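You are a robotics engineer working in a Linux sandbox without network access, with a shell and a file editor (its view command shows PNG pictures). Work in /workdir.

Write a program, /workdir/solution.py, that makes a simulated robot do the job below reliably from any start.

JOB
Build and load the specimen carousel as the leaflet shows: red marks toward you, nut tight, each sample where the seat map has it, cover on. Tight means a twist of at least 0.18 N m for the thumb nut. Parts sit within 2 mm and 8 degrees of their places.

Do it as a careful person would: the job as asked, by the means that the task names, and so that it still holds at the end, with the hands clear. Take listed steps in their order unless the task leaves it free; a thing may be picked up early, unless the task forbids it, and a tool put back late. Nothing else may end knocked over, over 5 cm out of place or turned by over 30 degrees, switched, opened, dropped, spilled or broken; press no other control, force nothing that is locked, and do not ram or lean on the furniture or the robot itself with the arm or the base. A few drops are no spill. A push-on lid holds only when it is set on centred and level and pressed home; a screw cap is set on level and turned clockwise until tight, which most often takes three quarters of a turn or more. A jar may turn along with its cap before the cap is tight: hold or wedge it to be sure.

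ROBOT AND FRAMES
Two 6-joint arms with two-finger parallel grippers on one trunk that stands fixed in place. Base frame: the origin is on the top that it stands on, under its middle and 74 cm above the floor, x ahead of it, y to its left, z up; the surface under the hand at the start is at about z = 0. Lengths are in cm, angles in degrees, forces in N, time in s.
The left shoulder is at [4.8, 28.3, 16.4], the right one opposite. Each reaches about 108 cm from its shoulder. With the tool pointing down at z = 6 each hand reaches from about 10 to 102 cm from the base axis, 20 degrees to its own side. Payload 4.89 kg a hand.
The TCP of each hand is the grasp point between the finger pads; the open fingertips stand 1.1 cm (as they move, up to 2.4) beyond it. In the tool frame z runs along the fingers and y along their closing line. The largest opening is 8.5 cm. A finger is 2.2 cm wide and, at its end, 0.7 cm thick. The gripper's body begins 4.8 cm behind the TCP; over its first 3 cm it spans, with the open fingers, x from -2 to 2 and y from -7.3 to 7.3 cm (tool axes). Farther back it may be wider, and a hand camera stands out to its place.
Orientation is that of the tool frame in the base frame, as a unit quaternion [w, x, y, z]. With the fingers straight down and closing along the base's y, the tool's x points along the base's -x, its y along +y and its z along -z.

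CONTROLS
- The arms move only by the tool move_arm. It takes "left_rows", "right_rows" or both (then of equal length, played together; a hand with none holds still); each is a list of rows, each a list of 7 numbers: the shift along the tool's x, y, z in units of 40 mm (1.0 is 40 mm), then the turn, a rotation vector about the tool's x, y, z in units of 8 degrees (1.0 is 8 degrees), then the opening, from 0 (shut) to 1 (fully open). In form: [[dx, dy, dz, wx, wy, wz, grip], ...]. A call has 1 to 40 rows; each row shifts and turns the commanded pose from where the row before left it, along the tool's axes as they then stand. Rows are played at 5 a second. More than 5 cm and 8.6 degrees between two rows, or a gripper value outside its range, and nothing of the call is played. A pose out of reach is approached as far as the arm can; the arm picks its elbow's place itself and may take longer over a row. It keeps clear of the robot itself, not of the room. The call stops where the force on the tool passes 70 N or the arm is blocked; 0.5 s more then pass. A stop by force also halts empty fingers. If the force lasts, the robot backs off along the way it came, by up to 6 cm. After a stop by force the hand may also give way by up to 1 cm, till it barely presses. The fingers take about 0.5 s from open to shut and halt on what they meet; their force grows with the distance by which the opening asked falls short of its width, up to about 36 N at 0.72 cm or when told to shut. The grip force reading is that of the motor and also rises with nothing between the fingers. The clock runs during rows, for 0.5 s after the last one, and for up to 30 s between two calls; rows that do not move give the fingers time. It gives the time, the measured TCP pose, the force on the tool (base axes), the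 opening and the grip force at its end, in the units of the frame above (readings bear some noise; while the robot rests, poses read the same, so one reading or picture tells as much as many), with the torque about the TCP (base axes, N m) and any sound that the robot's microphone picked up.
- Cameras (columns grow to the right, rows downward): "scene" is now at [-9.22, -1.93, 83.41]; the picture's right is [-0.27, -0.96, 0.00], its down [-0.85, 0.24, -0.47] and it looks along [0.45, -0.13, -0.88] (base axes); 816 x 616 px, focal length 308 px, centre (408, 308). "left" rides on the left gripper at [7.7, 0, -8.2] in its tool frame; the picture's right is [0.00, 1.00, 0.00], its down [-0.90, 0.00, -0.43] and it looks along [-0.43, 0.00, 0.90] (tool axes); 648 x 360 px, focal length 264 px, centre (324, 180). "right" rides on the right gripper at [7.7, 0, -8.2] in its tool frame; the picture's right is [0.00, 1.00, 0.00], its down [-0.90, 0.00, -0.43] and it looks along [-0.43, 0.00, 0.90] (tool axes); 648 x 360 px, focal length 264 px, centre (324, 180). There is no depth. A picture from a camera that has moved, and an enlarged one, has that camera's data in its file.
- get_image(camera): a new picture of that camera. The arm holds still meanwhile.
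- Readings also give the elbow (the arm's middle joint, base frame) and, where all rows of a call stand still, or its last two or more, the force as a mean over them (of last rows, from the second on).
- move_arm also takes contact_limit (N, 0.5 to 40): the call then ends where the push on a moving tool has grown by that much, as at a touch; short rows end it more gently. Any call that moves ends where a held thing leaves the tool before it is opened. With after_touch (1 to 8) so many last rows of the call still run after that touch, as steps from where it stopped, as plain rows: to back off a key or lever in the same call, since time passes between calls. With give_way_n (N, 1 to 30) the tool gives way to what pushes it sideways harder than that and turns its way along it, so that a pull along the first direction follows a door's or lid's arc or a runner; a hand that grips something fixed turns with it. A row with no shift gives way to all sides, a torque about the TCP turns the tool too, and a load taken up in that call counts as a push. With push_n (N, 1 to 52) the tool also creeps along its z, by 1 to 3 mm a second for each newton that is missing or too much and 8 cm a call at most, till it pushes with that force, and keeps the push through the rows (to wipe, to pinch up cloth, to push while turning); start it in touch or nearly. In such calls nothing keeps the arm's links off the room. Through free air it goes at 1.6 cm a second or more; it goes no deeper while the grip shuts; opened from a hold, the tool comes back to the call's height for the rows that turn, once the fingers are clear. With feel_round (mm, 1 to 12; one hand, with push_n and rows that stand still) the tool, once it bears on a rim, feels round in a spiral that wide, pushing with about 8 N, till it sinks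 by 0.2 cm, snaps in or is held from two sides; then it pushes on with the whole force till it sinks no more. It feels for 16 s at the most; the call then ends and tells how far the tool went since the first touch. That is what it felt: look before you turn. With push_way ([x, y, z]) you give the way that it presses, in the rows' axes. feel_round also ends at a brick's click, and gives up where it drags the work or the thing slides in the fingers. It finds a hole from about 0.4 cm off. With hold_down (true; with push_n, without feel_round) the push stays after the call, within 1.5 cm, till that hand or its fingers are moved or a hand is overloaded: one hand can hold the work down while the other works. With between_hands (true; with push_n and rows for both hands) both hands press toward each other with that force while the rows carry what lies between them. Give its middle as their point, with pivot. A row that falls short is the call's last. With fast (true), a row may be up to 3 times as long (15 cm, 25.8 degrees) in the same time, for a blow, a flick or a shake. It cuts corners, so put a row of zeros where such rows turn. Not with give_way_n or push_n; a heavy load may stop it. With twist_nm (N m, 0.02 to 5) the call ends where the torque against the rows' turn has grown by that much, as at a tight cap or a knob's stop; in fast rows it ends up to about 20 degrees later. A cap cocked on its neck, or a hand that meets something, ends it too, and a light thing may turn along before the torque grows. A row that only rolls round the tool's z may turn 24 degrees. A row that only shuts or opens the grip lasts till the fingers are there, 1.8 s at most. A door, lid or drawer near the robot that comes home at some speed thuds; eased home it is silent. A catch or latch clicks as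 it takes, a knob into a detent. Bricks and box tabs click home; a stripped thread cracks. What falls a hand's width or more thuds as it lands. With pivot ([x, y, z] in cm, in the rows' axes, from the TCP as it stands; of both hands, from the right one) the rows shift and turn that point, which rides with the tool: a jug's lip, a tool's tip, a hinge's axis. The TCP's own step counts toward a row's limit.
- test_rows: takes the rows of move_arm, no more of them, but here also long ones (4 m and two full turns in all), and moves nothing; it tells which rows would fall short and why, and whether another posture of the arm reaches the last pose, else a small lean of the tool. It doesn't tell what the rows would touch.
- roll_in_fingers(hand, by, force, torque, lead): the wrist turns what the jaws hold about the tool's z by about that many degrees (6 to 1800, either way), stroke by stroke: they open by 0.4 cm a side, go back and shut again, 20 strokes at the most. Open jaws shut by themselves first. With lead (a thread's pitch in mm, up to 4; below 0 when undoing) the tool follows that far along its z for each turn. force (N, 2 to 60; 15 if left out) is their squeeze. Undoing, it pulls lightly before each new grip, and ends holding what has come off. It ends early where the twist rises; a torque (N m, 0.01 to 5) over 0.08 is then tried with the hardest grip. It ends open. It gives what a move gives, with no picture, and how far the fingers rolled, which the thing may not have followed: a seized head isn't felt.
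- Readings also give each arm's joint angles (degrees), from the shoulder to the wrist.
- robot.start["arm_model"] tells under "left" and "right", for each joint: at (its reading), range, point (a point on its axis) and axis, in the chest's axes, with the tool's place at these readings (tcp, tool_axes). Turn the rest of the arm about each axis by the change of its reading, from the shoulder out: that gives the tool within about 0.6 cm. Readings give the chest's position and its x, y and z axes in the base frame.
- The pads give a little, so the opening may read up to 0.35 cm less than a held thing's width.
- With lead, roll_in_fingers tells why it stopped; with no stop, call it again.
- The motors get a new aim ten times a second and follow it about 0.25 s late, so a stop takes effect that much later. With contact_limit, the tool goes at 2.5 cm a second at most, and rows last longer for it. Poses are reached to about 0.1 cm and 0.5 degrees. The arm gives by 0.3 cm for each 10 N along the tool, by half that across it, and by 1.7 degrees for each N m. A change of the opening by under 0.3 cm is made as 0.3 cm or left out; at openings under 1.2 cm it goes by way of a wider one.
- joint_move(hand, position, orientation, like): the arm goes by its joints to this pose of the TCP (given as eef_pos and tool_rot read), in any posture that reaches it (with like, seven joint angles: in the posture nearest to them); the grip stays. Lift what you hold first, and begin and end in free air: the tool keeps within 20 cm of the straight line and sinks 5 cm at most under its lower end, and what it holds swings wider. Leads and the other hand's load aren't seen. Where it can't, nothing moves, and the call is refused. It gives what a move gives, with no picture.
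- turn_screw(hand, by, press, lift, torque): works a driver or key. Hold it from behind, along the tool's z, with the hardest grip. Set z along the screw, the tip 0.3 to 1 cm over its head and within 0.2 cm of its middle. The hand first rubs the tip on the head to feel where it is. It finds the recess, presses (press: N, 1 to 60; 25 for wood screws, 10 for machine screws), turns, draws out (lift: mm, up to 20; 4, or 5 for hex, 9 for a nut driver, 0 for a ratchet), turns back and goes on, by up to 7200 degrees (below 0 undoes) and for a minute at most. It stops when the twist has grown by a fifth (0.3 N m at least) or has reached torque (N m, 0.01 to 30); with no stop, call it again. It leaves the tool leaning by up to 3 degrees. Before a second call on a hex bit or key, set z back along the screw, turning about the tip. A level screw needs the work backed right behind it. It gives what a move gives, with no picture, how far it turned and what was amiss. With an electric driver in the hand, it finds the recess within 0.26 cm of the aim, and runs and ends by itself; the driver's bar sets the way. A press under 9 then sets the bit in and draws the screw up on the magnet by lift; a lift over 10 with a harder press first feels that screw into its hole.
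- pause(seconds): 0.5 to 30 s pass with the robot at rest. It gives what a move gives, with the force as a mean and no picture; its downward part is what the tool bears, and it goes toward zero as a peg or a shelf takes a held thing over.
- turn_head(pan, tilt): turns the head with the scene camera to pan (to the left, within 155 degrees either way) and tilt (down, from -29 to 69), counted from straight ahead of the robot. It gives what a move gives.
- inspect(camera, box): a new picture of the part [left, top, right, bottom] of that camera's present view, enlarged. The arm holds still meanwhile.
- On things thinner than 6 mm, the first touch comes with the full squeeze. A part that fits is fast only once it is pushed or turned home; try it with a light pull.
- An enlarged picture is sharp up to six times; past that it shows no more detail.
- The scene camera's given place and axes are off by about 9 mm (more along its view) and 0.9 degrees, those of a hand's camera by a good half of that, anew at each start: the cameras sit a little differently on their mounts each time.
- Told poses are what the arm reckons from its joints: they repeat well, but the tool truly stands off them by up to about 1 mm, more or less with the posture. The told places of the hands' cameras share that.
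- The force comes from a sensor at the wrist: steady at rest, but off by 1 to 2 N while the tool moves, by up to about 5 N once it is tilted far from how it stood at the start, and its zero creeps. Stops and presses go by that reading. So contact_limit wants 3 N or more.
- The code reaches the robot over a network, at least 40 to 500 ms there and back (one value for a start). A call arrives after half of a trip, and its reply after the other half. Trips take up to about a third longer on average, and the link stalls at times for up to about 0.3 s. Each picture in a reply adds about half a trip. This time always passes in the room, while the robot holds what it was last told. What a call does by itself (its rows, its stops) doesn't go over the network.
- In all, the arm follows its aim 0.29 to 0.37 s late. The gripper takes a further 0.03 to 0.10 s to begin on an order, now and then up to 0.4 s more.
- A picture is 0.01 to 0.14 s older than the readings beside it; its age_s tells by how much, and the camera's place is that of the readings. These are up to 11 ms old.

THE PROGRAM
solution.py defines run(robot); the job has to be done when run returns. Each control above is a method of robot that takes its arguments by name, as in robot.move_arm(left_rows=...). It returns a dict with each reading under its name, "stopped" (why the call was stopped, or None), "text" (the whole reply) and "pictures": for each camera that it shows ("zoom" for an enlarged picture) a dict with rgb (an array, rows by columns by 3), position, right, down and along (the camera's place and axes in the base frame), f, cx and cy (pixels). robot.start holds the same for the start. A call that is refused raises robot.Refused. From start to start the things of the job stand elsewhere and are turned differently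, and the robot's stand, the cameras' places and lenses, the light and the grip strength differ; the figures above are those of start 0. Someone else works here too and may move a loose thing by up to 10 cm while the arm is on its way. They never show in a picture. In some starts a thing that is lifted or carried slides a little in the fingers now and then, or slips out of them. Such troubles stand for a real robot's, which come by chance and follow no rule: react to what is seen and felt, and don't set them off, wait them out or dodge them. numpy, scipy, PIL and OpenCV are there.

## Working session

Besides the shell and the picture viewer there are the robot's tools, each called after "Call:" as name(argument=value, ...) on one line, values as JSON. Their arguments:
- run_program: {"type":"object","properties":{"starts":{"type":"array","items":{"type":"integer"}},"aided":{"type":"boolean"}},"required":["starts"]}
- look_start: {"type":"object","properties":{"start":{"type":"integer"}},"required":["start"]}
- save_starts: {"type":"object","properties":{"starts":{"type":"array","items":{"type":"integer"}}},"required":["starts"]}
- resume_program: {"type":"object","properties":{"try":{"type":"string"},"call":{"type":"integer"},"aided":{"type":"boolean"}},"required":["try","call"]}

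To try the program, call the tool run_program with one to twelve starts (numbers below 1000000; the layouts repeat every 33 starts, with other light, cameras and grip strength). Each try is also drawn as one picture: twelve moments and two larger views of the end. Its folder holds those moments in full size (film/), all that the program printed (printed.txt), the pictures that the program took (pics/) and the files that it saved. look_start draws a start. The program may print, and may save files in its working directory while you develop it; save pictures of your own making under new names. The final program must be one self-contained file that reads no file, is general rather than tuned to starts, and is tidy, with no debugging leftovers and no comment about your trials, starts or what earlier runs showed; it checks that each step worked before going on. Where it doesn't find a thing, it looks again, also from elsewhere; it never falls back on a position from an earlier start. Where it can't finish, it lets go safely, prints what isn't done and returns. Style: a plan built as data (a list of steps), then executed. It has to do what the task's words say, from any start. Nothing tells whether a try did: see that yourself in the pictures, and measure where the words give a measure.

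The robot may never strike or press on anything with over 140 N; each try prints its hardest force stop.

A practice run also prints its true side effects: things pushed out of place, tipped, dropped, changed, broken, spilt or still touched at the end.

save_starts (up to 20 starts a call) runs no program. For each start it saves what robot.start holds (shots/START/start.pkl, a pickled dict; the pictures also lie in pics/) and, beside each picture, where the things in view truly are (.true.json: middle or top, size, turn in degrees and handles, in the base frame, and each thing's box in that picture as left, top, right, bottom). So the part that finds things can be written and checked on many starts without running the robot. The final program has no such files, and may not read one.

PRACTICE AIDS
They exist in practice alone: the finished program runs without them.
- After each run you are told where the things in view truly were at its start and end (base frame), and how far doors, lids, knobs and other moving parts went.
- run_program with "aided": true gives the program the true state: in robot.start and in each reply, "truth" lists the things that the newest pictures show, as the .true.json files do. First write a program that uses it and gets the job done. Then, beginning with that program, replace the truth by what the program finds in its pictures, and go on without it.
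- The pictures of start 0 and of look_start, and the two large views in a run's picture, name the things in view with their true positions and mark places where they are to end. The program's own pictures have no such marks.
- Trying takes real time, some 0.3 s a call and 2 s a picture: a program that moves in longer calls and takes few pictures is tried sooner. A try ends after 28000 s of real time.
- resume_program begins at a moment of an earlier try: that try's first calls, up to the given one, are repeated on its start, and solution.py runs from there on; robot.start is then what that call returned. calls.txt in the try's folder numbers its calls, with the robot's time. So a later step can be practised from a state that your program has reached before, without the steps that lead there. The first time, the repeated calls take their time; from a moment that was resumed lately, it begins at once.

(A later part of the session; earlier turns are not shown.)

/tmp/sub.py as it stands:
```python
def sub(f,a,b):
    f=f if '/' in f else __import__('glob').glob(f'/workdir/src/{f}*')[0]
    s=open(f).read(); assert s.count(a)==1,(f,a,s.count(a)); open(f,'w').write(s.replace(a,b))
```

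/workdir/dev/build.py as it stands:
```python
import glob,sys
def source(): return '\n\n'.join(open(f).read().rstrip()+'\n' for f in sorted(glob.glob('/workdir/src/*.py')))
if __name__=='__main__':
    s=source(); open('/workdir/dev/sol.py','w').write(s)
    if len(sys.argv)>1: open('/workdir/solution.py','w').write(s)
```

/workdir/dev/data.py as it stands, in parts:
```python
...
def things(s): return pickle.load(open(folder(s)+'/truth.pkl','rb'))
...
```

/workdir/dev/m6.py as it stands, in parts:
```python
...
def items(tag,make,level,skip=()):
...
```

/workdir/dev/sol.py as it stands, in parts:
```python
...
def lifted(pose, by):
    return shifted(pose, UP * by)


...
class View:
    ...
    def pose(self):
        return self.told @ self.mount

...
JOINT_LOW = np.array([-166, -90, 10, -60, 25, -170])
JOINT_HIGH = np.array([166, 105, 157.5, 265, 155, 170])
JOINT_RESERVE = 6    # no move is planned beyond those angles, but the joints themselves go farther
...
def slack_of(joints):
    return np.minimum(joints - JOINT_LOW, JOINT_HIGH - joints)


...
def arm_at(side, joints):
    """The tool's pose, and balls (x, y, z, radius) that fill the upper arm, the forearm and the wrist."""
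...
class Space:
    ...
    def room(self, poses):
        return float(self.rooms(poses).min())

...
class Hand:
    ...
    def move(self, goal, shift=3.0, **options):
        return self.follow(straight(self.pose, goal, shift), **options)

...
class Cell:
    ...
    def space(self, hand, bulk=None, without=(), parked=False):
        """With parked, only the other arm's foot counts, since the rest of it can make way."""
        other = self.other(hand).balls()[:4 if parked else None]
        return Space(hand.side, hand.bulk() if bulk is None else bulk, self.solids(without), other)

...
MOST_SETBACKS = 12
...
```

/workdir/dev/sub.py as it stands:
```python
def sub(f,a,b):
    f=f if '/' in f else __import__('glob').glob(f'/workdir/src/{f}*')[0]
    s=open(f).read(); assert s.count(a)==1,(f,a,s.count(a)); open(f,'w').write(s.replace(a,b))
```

View /tmp/m0.png

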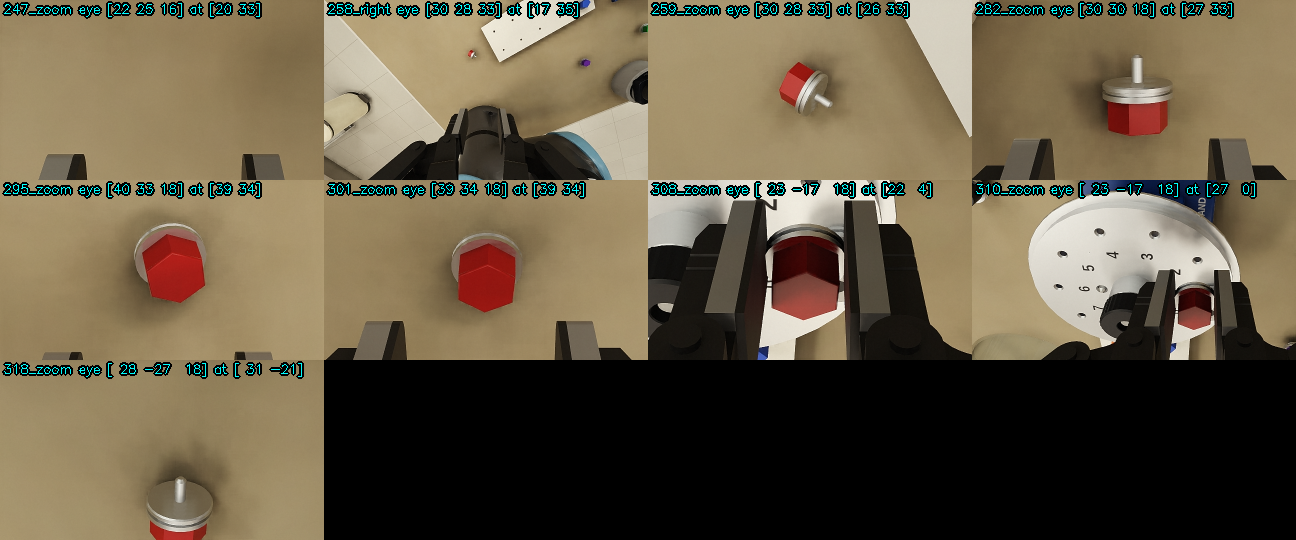

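```bash
cd /workdir; cat > solution.py <<'E'
import pickle
def run(robot):
    s=robot.start
    pickle.dump({k:v for k,v in s.items() if k not in('pictures',)},open('start.pkl','wb'))
    for k in ('left_eef_pos','left_joint angles','right_eef_pos','right_joint angles','left_width','right_width'): print(k,s[k])
E
awk '{d=$2-p; p=$2; printf "%s%s%.1f ", ($4=="inspect"? "\n" $1 ":":""), substr($4,1,1), d}' runs/059_start77/calls.txt | awk 'NR>1' | tr '\n' '|' | sed 's/ |/|/g' | cut -c1-4200; cat dev/fake.py
```

```text
9:i0.4|10:i0.1 t2.3 m3.4|13:i0.1 t0.7 m5.7|16:i0.1 t0.7 m3.4|19:i0.1 g0.3 t0.7 m3.0 t0.1 m3.9|25:i0.1 t0.7 m5.8|28:i0.0 t0.8 m3.4|31:i0.1 g0.4 t1.3 m2.9 t0.2 m2.6 g0.0|38:i1.2|39:i3.6|40:i1.5|41:i2.8|42:i2.7|43:i2.7|44:i2.7|45:i2.9|46:i3.2|47:i3.4|48:i3.5 t3.1 m3.4 t0.2 m4.5 g0.1|54:i1.7 t3.2 m5.0 t0.1 m5.2 g0.1|60:i0.6|61:i2.3|62:i2.7|63:i2.7|64:i2.9|65:i2.8 t3.6 m8.7 m2.0 t0.4 m4.9 g0.0|72:i1.0 t3.4 m4.7 t0.6 m8.6 g0.0|78:i1.3 t3.4 m5.6 t0.8 m8.1 g0.1 t1.6 m1.2 t0.4 m3.6 g0.0|89:i0.8|90:i3.3|91:i3.1 t10.6 m3.2|94:i0.1 m3.5 m2.8 m1.4 m1.8 t0.4 m2.5|101:i0.1|102:i0.6 m1.4 m1.2 m2.2 m1.1 m1.2 m1.6 m1.6|110:i0.1 t6.1 m5.4 t0.9 m8.7 m8.8 m5.8|117:i0.0 m1.3 m2.8 m1.9 m1.7 t0.4 m3.0|124:i0.0|125:i0.5 m1.6 m1.2 m1.2 m2.4 m1.2 m1.4|132:i0.1 t0.9 m3.0|135:i0.1 m3.7 m2.8 m1.1 m1.8 t0.4 m4.2|142:i0.1|143:i0.3 m1.4 m1.1 m4.2 m1.2 m1.2 m1.3|150:i0.1 t0.9 m3.6 t0.2 m3.0|155:i0.1 m1.3 m2.5 m1.2 m1.8 t0.4 m3.4|162:i0.1|163:i0.8 m1.7 m1.2 m1.2 m3.3 m1.2 m1.6 m1.4|171:i0.1 t1.1 m2.4|174:i0.1 m3.5 m2.8 m1.2 m1.8 t0.3 m3.2|181:i0.1|182:i0.3 m1.5 m1.2 m1.7 r42.3 r51.0 r59.5 m1.6|190:i0.1 t1.9 m4.1|193:i0.1 m4.0 m2.6 m1.1 m1.8 t0.5 m3.7|200:i0.1|201:i0.4 m1.4 m1.2 m2.0 m1.2 m1.2 m1.3|208:i0.1 t2.0 m3.8|211:i0.1 m3.5 m2.6 m1.2 m1.7 t0.5 m3.8|218:i0.0|219:i0.7 m1.5 m1.2 m1.7 m1.2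 m1.1 m1.6|226:i0.1 t2.0 m2.0|229:i0.0 m3.6 m2.7 m1.2 m1.8 t0.5 m3.4|236:i0.0|237:i0.4 m1.6 m1.1 m2.0 m1.2 m1.6 m1.4|244:i0.1 t1.9 m3.8|247:i0.1 m3.9 m2.8 m1.2 m1.8 t0.4 m4.0|254:i0.1|255:i0.6 m1.5 m1.2 m2.0 m1.1 m1.2 m1.6|262:i0.1 t1.8 m3.0|265:i0.1 m3.4 m2.5 m1.2 m1.8 t0.4 m4.6|272:i0.1|273:i0.5 m1.6 m1.2 m2.0 m1.2 m1.5 m1.4|280:i0.1 t1.8 m3.0|283:i0.1 m3.5 m2.8 m1.2 m1.7 t0.4 m3.8|290:i0.1|291:i0.4 m1.5 m1.2 m2.0 m1.1 m1.6 m1.4|298:i0.1 t1.9 m3.8|301:i0.0 m3.5 m2.7 m1.2 m1.8 t0.4 m2.7|308:i0.1|309:i0.5 m1.6 m1.1 m2.0 m1.2 m1.6 m1.6|316:i0.1 t0.9 m1.7|319:i0.1 m3.5 m2.8 m1.1 m1.8 t0.4 m2.6|326:i0.0|327:i0.6 m1.5 m1.2 m2.1 m1.2 m1.6|333:i0.0 t2.3 m4.4 t0.6 m8.8 m1.6|339:i0.0 m3.4 m2.6 m1.2 m1.8 t0.3 m3.0|346:i0.1|347:i0.4 m1.5 m1.2 m1.8 m1.2 m1.1 m1.6|354:i0.1 t4.7 m3.2 t0.2 m3.0|359:i0.1 m3.4 m2.8 m1.1 m1.8 t0.4 m5.0 m2.5 m1.2 m1.3 t2.0 m4.0|371:i0.1 m3.3 m2.8 m1.1 m1.8 t0.4 m3.7 m2.3 m1.2 m1.4 t1.3 m4.4|383:i0.0 t3.2 m2.0|386:i0.1 m3.1 m2.8 m1.2 m1.7 t0.5 m5.2|393:i0.1|394:i0.5 m1.7 m1.2 m2.1 m1.2 m1.6|400:i0.1 t0.7 m1.4|403:i0.1|404:i0.5|405:i0.3|406:i0.2|407:i0.2|408:i0.3|409:i0.2|410:i0.3|411:i0.2|412:i0.3|413:i0.2 t0.9 m2.0|416:i0.1 m1.3 m2.6 m1.2 m1.7 t0.4 m1.9|423:i0.1|424:i1.0 m2.0 m1.3 m1.2 m2.0 m1.2 m1.6 m1.5|432:i0.1 t0.8 m1.6|
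from dbg import *
class Fake:
    class Refused(Exception): pass
    def __init__(s,n):
        s.start=pickle.load(open(f'/workdir/shots/{n}/start.pkl','rb')); s.st={k:v for k,v in s.start.items() if k!='pictures'}; s.rows=0
    def move_arm(s,**k):
        for side in ('left','right'):
            if side+'_rows' not in k: continue
            p=pose_of(s.st[side+'_eef_pos'],Rotation.from_quat(np.roll(s.st[side+'_tool_rot'],-1)).as_matrix())
            for r in k[side+'_rows']:
                assert np.linalg.norm(r[:3])*4<=5 and np.linalg.norm(r[3:6])*8<=8.6,r
                p=p@pose_of(np.array(r[:3])*4,turn(np.array(r[3:6])*8)); s.rows+=1
            s.st[side+'_eef_pos']=p[:3,3]; s.st[side+'_tool_rot']=np.roll(Rotation.from_matrix(p[:3,:3]).as_quat(),1); s.st[side+'_width']=r[6]*8.5
            j=joints_for(side,p); assert j is not None,(side,show(p)); s.st[side+'_joint angles']=np.insert(j,2,0)
        return dict(s.st)
    def test_rows(s,**k): return {}
    def inspect(s,camera,box): return {'pictures':{'zoom':s.start['pictures'][camera]}}
```

Call:
resume_program(try="059_start89", call=219)

```text
start 89: the program ran to its end; ended at 589 s after 0 calls; force stops 0; side effects: none; picture: runs/060_start89/film.png
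truly, at the start (base frame, cm): stage shuttle middle [23.2, -18.5, 2.8], turned 164.0 degrees; height sleeve middle [35.2, -0.3, 0.6], turned 142.0 degrees; stub turret middle [21.2, -38.6, 1.0], turned -180.0 degrees; beam current cup middle [31.1, -17.3, 1.0], turned 160.0 degrees; garnet sample middle [20.4, 32.8, 1.0], turned 36.0 degrees; alumina sample middle [39.5, -13.7, 1.0], turned -134.0 degrees; malachite sample middle [12.4, -3.2, 1.0], turned -145.0 degrees; sulphur sample middle [33.8, 16.8, 0.8], turned 120.0 degrees; graphite sample middle [37.3, -6.8, 1.0], turned -43.0 degrees; rhodonite sample middle [12.2, -9.9, 1.0], turned 33.0 degrees; azurite sample middle [21.1, -2.0, 2.0], turned 40.0 degrees; carnelian sample middle [21.9, 2.7, 0.8], turned 27.0 degrees; fluorite sample middle [11.4, 10.2, 1.0], turned 96.0 degrees; dust cover middle [41.1, 17.3, 2.7], turned 99.0 degrees; thumb nut middle [33.1, -22.2, 0.6], turned 178.0 degrees; seat map middle [58.7, 21.6, 12.8], turned -90.0 degrees
truly, at the end (base frame, cm): stub turret middle [25.5, -4.5, 7.1], turned -89.0 degrees; beam current cup middle [21.2, -4.5, 7.2], turned 176.0 degrees; garnet sample middle [26.8, 33.1, 1.0], turned 121.0 degrees; alumina sample middle [39.5, -13.7, 1.0], turned -134.0 degrees; malachite sample middle [12.4, -3.2, 1.0], turned -145.0 degrees; azurite sample middle [24.2, 8.1, 1.9], turned 40.0 degrees; carnelian sample middle [28.8, 8.1, 1.9], turned 30.0 degrees; fluorite sample middle [11.4, 10.2, 1.0], turned 96.0 degrees; dust cover middle [41.1, 17.3, 2.7], turned 99.0 degrees; stub storage block middle [26.5, 17.1, 0.8], turned -90.0 degrees; seat map middle [58.7, 21.6, 12.8], turned -90.0 degrees
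left_eef_pos [27.43, 22.46, 72.39]
left_joint angles [14.7, 10.1, 0.0, 2.0, 12.2, 89.8, -0.4]
right_eef_pos [23.33, 31.54, 25.03]
right_joint angles [66.5, 36.3, 0.0, 55.7, 92.1, 90.0, -83.5]
left_width 2.45
right_width 3.02
```

```bash
cd /workdir/runs; for d in 059_*; do echo -n "$d "; awk '{d=$2-p; p=$2; if($4~/roll/) printf "%d:%.1f ", $1,d}' $d/calls.txt; echo; done
```

```text
059_start77 186:42.3 187:51.0 188:59.5 
059_start78 178:50.3 179:50.9 180:58.7 
059_start79 189:40.9 190:49.4 191:49.3 192:20.1 
059_start80 228:42.4 229:50.8 230:59.2 
059_start81 144:42.4 145:50.7 146:51.3 147:21.2 
059_start82 176:41.4 177:50.3 178:51.1 179:20.5 
059_start83 184:48.8 185:49.7 186:51.3 187:13.2 
059_start84 161:41.6 162:49.1 163:50.3 164:20.6 
059_start85 154:49.3 155:49.3 156:49.4 157:12.9 
059_start87 169:41.4 170:49.6 171:59.0 
059_start88 313:51.3 314:52.2 315:60.5 
059_start89 179:41.6 180:49.7 181:51.0 182:21.6 
```

```bash
cd /workdir; cat > solution.py <<'E'
def run(robot):
    print(robot.start.get('stopped'))
E
python3 - <<'E'
import sys; sys.path.insert(0,'/workdir/dev')
from sub import sub
sub('85','''    """After a setback: notes a lost load, opens empty fingers, and lifts a hand that is down among the things."""
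''','''    """After a setback: notes a lost load, opens empty fingers, and brings each arm to where it can move freely."""
''')
sub('85','''        if cell.space(hand).room([hand.pose]) < 1:
            hand.move(lifted(hand.pose, 4), 1.0, contact_limit=30)
''','''        if hand.pose[2, 3] < 25 and cell.space(hand, parked=True).room([hand.pose]) < 1:
            hand.move(lifted(hand.pose, 4), 1.0, contact_limit=30)
        if slack_of(hand.joints).min() < -JOINT_RESERVE / 2:
            hand.move(arm_at(hand.side, np.clip(hand.joints, JOINT_LOW, JOINT_HIGH))[0], 1.0, contact_limit=15)
''')
sub('90','MOST_SETBACKS = 12','MOST_SETBACKS, FRESH_START_AFTER = 24, 8')
sub('90','''    for cell.setbacks in range(MOST_SETBACKS):
        try:
            if cell.setbacks:
''','''    for attempt in range(MOST_SETBACKS):
        cell.setbacks = min(attempt, 1 + (attempt - 1) % FRESH_START_AFTER)
        try:
            if attempt:
''')
sub('70','''    dice, findings, eyes = np.random.default_rng(cell.setbacks), [], []
''','''    findings, eyes = [], []
''')
sub('70','area[dice.choice(','area[cell.dice.choice(')
E
python3 dev/build.py; grep -n "setbacks" dev/sol.py
```

```text
1095:        self.dice, self.setbacks, self.unknown, self.racks_seen = np.random.default_rng(0), 0, [], []
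1110:        """A random cost that grows with the setbacks in a step, so that no failed choice is made for ever."""
1111:        return 0.4 * self.setbacks * self.dice.random()
2030:    if cell.setbacks or agreement(view, kind.shape, pose) < least_fit(kind) + 0.05:
2053:    hidden = clearances(cell.solids([kind]), ahead[:1], SIGHT_LINE)[0] < -0.3 or cell.setbacks % 3 == 2
2075:    hand.move(lifted(tool, -0.2 if shallow else -0.05 * min(cell.setbacks, 3)), 0.5, contact_limit=8)
2269:    for lay in (None, 0) if cell.setbacks < 4 else (0,):
2303:            if cell.setbacks % 3 == 2 and kind in cell.where:
2374:        cell.setbacks = min(attempt, 1 + (attempt - 1) % FRESH_START_AFTER)
```

Call:
resume_program(try="059_start77", call=190)

```text
start 77: the program ran to its end; ended at 525 s after 0 calls; force stops 1, the hardest at 70 N; side effects: none; picture: runs/061_start77/film.png
truly, at the start (base frame, cm): stage shuttle middle [29.9, -26.7, 2.8], turned -127.0 degrees; height sleeve middle [40.0, -26.2, 0.6], turned 125.0 degrees; stub turret middle [8.9, -21.6, 1.0], turned -75.0 degrees; beam current cup middle [37.7, 19.1, 1.0], turned 104.0 degrees; garnet sample middle [2.5, 11.5, 1.0], turned 142.0 degrees; alumina sample middle [11.0, -8.0, 1.0], turned -134.0 degrees; malachite sample middle [33.6, 21.2, 1.0], turned -169.0 degrees; sulphur sample middle [15.4, -2.2, 1.0], turned 112.0 degrees; graphite sample middle [36.5, -9.1, 1.0], turned -176.0 degrees; rhodonite sample middle [10.9, 8.8, 1.0], turned 126.0 degrees; azurite sample middle [29.2, -9.8, 2.0], turned -56.0 degrees; carnelian sample middle [28.7, 26.6, 1.0], turned -143.0 degrees; fluorite sample middle [18.3, 3.4, 1.0], turned 76.0 degrees; dust cover middle [39.6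, 2.2, 2.7], turned 1.0 degrees; thumb nut middle [43.2, -8.4, 0.6], turned -32.0 degrees; leaflet middle [57.4, -19.5, 13.3], turned -90.0 degrees
truly, at the end (base frame, cm): stage shuttle middle [25.5, -9.5, 6.3], turned -89.0 degrees; stub turret middle [25.5, -9.5, 7.1], turned -89.0 degrees; beam current cup middle [37.7, 19.1, 1.0], turned 104.0 degrees; garnet sample middle [2.5, 11.5, 1.0], turned 142.0 degrees; alumina sample middle [11.0, -8.0, 1.0], turned -134.0 degrees; malachite sample middle [33.6, 21.2, 1.0], turned -169.0 degrees; sulphur sample middle [15.4, -2.2, 1.0], turned 112.0 degrees; graphite sample middle [36.5, -9.1, 1.0], turned -176.0 degrees; rhodonite sample middle [10.9, 8.8, 1.0], turned 126.0 degrees; azurite sample middle [24.2, 3.0, 1.9], turned -32.0 degrees; carnelian sample middle [28.7, 26.6, 1.0], turned -143.0 degrees; fluorite sample middle [18.3, 3.4, 1.0], turned 76.0 degrees; dust cover middle [39.6, 2.2, 2.7], turned 1.0 degrees; thumb nut middle [25.5, -9.5, 8.7], turned -56.0 degrees; stub storage block middle [26.5, 12.0, 0.8], turned -90.0 degrees; leaflet middle [57.4, -19.5, 13.3], turned -90.0 degrees
None
```

```bash
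cd /workdir; cat solution.py; grep -n "FRESH_START_AFTER\|JOINT_RESERVE / 2" src/*.py
```

```text
def run(robot):
    print(robot.start.get('stopped'))
src/85_skills.py:340:        if slack_of(hand.joints).min() < -JOINT_RESERVE / 2:
src/90_plan.py:3:MOST_SETBACKS, FRESH_START_AFTER = 24, 8
src/90_plan.py:64:        cell.setbacks = min(attempt, 1 + (attempt - 1) % FRESH_START_AFTER)
```

Call:
resume_program(try="059_start77", call=150)

```text
start 77: the program ran to its end; ended at 319 s after 0 calls; force stops 1, the hardest at 70 N; side effects: none; picture: runs/062_start77/film.png
truly, at the start (base frame, cm): stage shuttle middle [29.9, -26.7, 2.8], turned -127.0 degrees; height sleeve middle [40.0, -26.2, 0.6], turned 125.0 degrees; stub turret middle [8.9, -21.6, 1.0], turned -75.0 degrees; beam current cup middle [37.7, 19.1, 1.0], turned 104.0 degrees; garnet sample middle [2.5, 11.5, 1.0], turned 142.0 degrees; alumina sample middle [11.0, -8.0, 1.0], turned -134.0 degrees; malachite sample middle [33.6, 21.2, 1.0], turned -169.0 degrees; sulphur sample middle [15.4, -2.2, 1.0], turned 112.0 degrees; graphite sample middle [36.5, -9.1, 1.0], turned -176.0 degrees; rhodonite sample middle [10.9, 8.8, 1.0], turned 126.0 degrees; azurite sample middle [29.2, -9.8, 2.0], turned -56.0 degrees; carnelian sample middle [28.7, 26.6, 1.0], turned -143.0 degrees; fluorite sample middle [18.3, 3.4, 1.0], turned 76.0 degrees; dust cover middle [39.6, 2.2, 2.7], turned 1.0 degrees; thumb nut middle [43.2, -8.4, 0.6], turned -32.0 degrees; leaflet middle [57.4, -19.5, 13.3], turned -90.0 degrees
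truly, at the end (base frame, cm): stage shuttle middle [25.5, -9.5, 6.3], turned -90.0 degrees; height sleeve middle [25.6, -9.6, 5.5], turned 50.0 degrees; stub turret middle [8.9, -21.6, 1.0], turned -75.0 degrees; beam current cup middle [37.7, 19.1, 1.0], turned 104.0 degrees; garnet sample middle [2.5, 11.5, 1.0], turned 142.0 degrees; alumina sample middle [11.0, -8.0, 1.0], turned -134.0 degrees; malachite sample middle [33.6, 21.2, 1.0], turned -169.0 degrees; sulphur sample middle [15.4, -2.2, 1.0], turned 112.0 degrees; rhodonite sample middle [10.9, 8.8, 1.0], turned 126.0 degrees; azurite sample middle [24.2, 3.0, 1.9], turned -32.0 degrees; carnelian sample middle [28.7, 26.6, 1.0], turned -143.0 degrees; fluorite sample middle [18.3, 3.4, 1.0], turned 76.0 degrees; stub storage block middle [26.5, 12.0, 0.8], turned -90.0 degrees; leaflet middle [57.4, -19.5, 13.3], turned -90.0 degrees; seat map middle [49.6, 23.9, 12.8], turned -87.0 degrees
None
```

Call:
resume_program(try="059_start77", call=110)

```text
start 77: the program ran to its end; ended at 233 s after 0 calls; force stops 1, the hardest at 70 N; side effects: none; picture: runs/063_start77/film.png
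truly, at the start (base frame, cm): stage shuttle middle [29.9, -26.7, 2.8], turned -127.0 degrees; height sleeve middle [40.0, -26.2, 0.6], turned 125.0 degrees; stub turret middle [8.9, -21.6, 1.0], turned -75.0 degrees; beam current cup middle [37.7, 19.1, 1.0], turned 104.0 degrees; garnet sample middle [2.5, 11.5, 1.0], turned 142.0 degrees; alumina sample middle [11.0, -8.0, 1.0], turned -134.0 degrees; malachite sample middle [33.6, 21.2, 1.0], turned -169.0 degrees; sulphur sample middle [15.4, -2.2, 1.0], turned 112.0 degrees; graphite sample middle [36.5, -9.1, 1.0], turned -176.0 degrees; rhodonite sample middle [10.9, 8.8, 1.0], turned 126.0 degrees; azurite sample middle [29.2, -9.8, 2.0], turned -56.0 degrees; carnelian sample middle [28.7, 26.6, 1.0], turned -143.0 degrees; fluorite sample middle [18.3, 3.4, 1.0], turned 76.0 degrees; dust cover middle [39.6, 2.2, 2.7], turned 1.0 degrees; thumb nut middle [43.2, -8.4, 0.6], turned -32.0 degrees; leaflet middle [57.4, -19.5, 13.3], turned -90.0 degrees
truly, at the end (base frame, cm): stage shuttle middle [29.9, -26.7, 2.8], turned -127.0 degrees; height sleeve middle [40.0, -26.2, 0.6], turned 125.0 degrees; stub turret middle [8.9, -21.6, 1.0], turned -75.0 degrees; beam current cup middle [37.7, 19.1, 1.0], turned 104.0 degrees; garnet sample middle [2.5, 11.5, 1.0], turned 142.0 degrees; alumina sample middle [11.0, -8.0, 1.0], turned -134.0 degrees; malachite sample middle [33.6, 21.2, 1.0], turned -169.0 degrees; sulphur sample middle [15.4, -2.2, 1.0], turned 112.0 degrees; graphite sample middle [36.5, -9.1, 1.0], turned -176.0 degrees; rhodonite sample middle [10.9, 8.8, 1.0], turned 126.0 degrees; azurite sample middle [24.2, 3.0, 1.9], turned -32.0 degrees; carnelian sample middle [28.7, 26.6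, 1.0], turned -143.0 degrees; fluorite sample middle [18.3, 3.4, 1.0], turned 76.0 degrees; dust cover middle [39.6, 2.2, 2.7], turned 1.0 degrees; thumb nut middle [43.2, -8.4, 0.6], turned -32.0 degrees; stub storage block middle [26.5, 12.0, 0.8], turned -90.0 degrees
None
```

```bash
cd /workdir; cat > solution.py <<'E'
def run(robot):
    s=robot.start
    print(s.get('stopped'), [(k,s[k]) for k in s if 'force' in k or 'eef' in k or 'width' in k])
E
sed -n '86,110p' runs/059_start77/calls.txt | tr '\n' ';'
```

```text
86 185.0 s test_rows;87 188.6 s move_arm;88 188.6 s get_image;89 189.4 s inspect;90 192.7 s inspect;91 195.8 s inspect;92 206.4 s test_rows;93 209.6 s move_arm;94 209.7 s inspect;95 213.2 s move_arm;96 216.0 s move_arm;97 217.4 s move_arm;98 219.2 s move_arm;99 219.6 s test_rows;100 222.1 s move_arm;101 222.2 s inspect;102 222.8 s inspect;103 224.2 s move_arm;104 225.4 s move_arm;105 227.6 s move_arm;106 228.7 s move_arm;107 229.9 s move_arm;108 231.5 s move_arm;109 233.1 s move_arm;110 233.2 s inspect;
```

Call:
resume_program(try="059_start77", call=97)

```text
start 77: the program ran to its end; ended at 217 s after 0 calls; force stops 0; side effects: sc azurite is still touched; picture: runs/064_start77/film.png
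truly, at the start (base frame, cm): stage shuttle middle [29.9, -26.7, 2.8], turned -127.0 degrees; height sleeve middle [40.0, -26.2, 0.6], turned 125.0 degrees; stub turret middle [8.9, -21.6, 1.0], turned -75.0 degrees; beam current cup middle [37.7, 19.1, 1.0], turned 104.0 degrees; garnet sample middle [2.5, 11.5, 1.0], turned 142.0 degrees; alumina sample middle [11.0, -8.0, 1.0], turned -134.0 degrees; malachite sample middle [33.6, 21.2, 1.0], turned -169.0 degrees; sulphur sample middle [15.4, -2.2, 1.0], turned 112.0 degrees; graphite sample middle [36.5, -9.1, 1.0], turned -176.0 degrees; rhodonite sample middle [10.9, 8.8, 1.0], turned 126.0 degrees; azurite sample middle [29.2, -9.8, 2.0], turned -56.0 degrees; carnelian sample middle [28.7, 26.6, 1.0], turned -143.0 degrees; fluorite sample middle [18.3, 3.4, 1.0], turned 76.0 degrees; dust cover middle [39.6, 2.2, 2.7], turned 1.0 degrees; thumb nut middle [43.2, -8.4, 0.6], turned -32.0 degrees; leaflet middle [57.4, -19.5, 13.3], turned -90.0 degrees
truly, at the end (base frame, cm): stage shuttle middle [29.9, -26.7, 2.8], turned -127.0 degrees; height sleeve middle [40.0, -26.2, 0.6], turned 125.0 degrees; stub turret middle [8.9, -21.6, 1.0], turned -75.0 degrees; beam current cup middle [37.7, 19.1, 1.0], turned 104.0 degrees; garnet sample middle [2.5, 11.5, 1.0], turned 142.0 degrees; alumina sample middle [11.0, -8.0, 1.0], turned -134.0 degrees; malachite sample middle [33.6, 21.2, 1.0], turned -169.0 degrees; sulphur sample middle [15.4, -2.2, 1.0], turned 112.0 degrees; graphite sample middle [36.5, -9.1, 1.0], turned -176.0 degrees; rhodonite sample middle [10.9, 8.8, 1.0], turned 126.0 degrees; azurite sample middle [29.2, -9.8, 2.0], turned -56.0 degrees; carnelian sample middle [28.7, 26.6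, 1.0], turned -143.0 degrees; fluorite sample middle [18.3, 3.4, 1.0], turned 76.0 degrees; dust cover middle [39.6, 2.2, 2.7], turned 1.0 degrees; thumb nut middle [43.2, -8.4, 0.6], turned -32.0 degrees; stub storage block middle [26.5, 12.0, 0.8], turned -90.0 degrees
None [('left_eef_pos', [-13.75, 63.49, 68.51]), ('left_wrist_force', [-0.6, 0.8, 0.4]), ('left_mean force', [-0.41, 0.41, 0.47]), ('left_width', 2.01), ('left_finger_force', 0.0), ('right_eef_pos', [29.81, -9.81, 4.36]), ('right_wrist_force', [-0.3, 0.5, 0.6]), ('right_mean force', [-0.35, 0.42, 0.5]), ('right_width', 1.89), ('right_finger_force', 42.2)]
```

```bash
cd /workdir && ls && cat solution.py && wc -l src/*.py
```

```text
dev
pics
runs
shots
solution.py
src
start0
def run(robot):
    s=robot.start
    print(s.get('stopped'), [(k,s[k]) for k in s if 'force' in k or 'eef' in k or 'width' in k])
    18 src/00_head.py
   193 src/10_geom.py
   230 src/20_shapes.py
   243 src/30_view.py
   163 src/40_arm.py
   112 src/45_route.py
   108 src/50_hand.py
   115 src/55_cell.py
   124 src/65_plan_view.py
   229 src/70_find.py
    61 src/75_survey.py
   327 src/80_moves.py
   361 src/85_skills.py
    93 src/90_plan.py
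  2377 total
```

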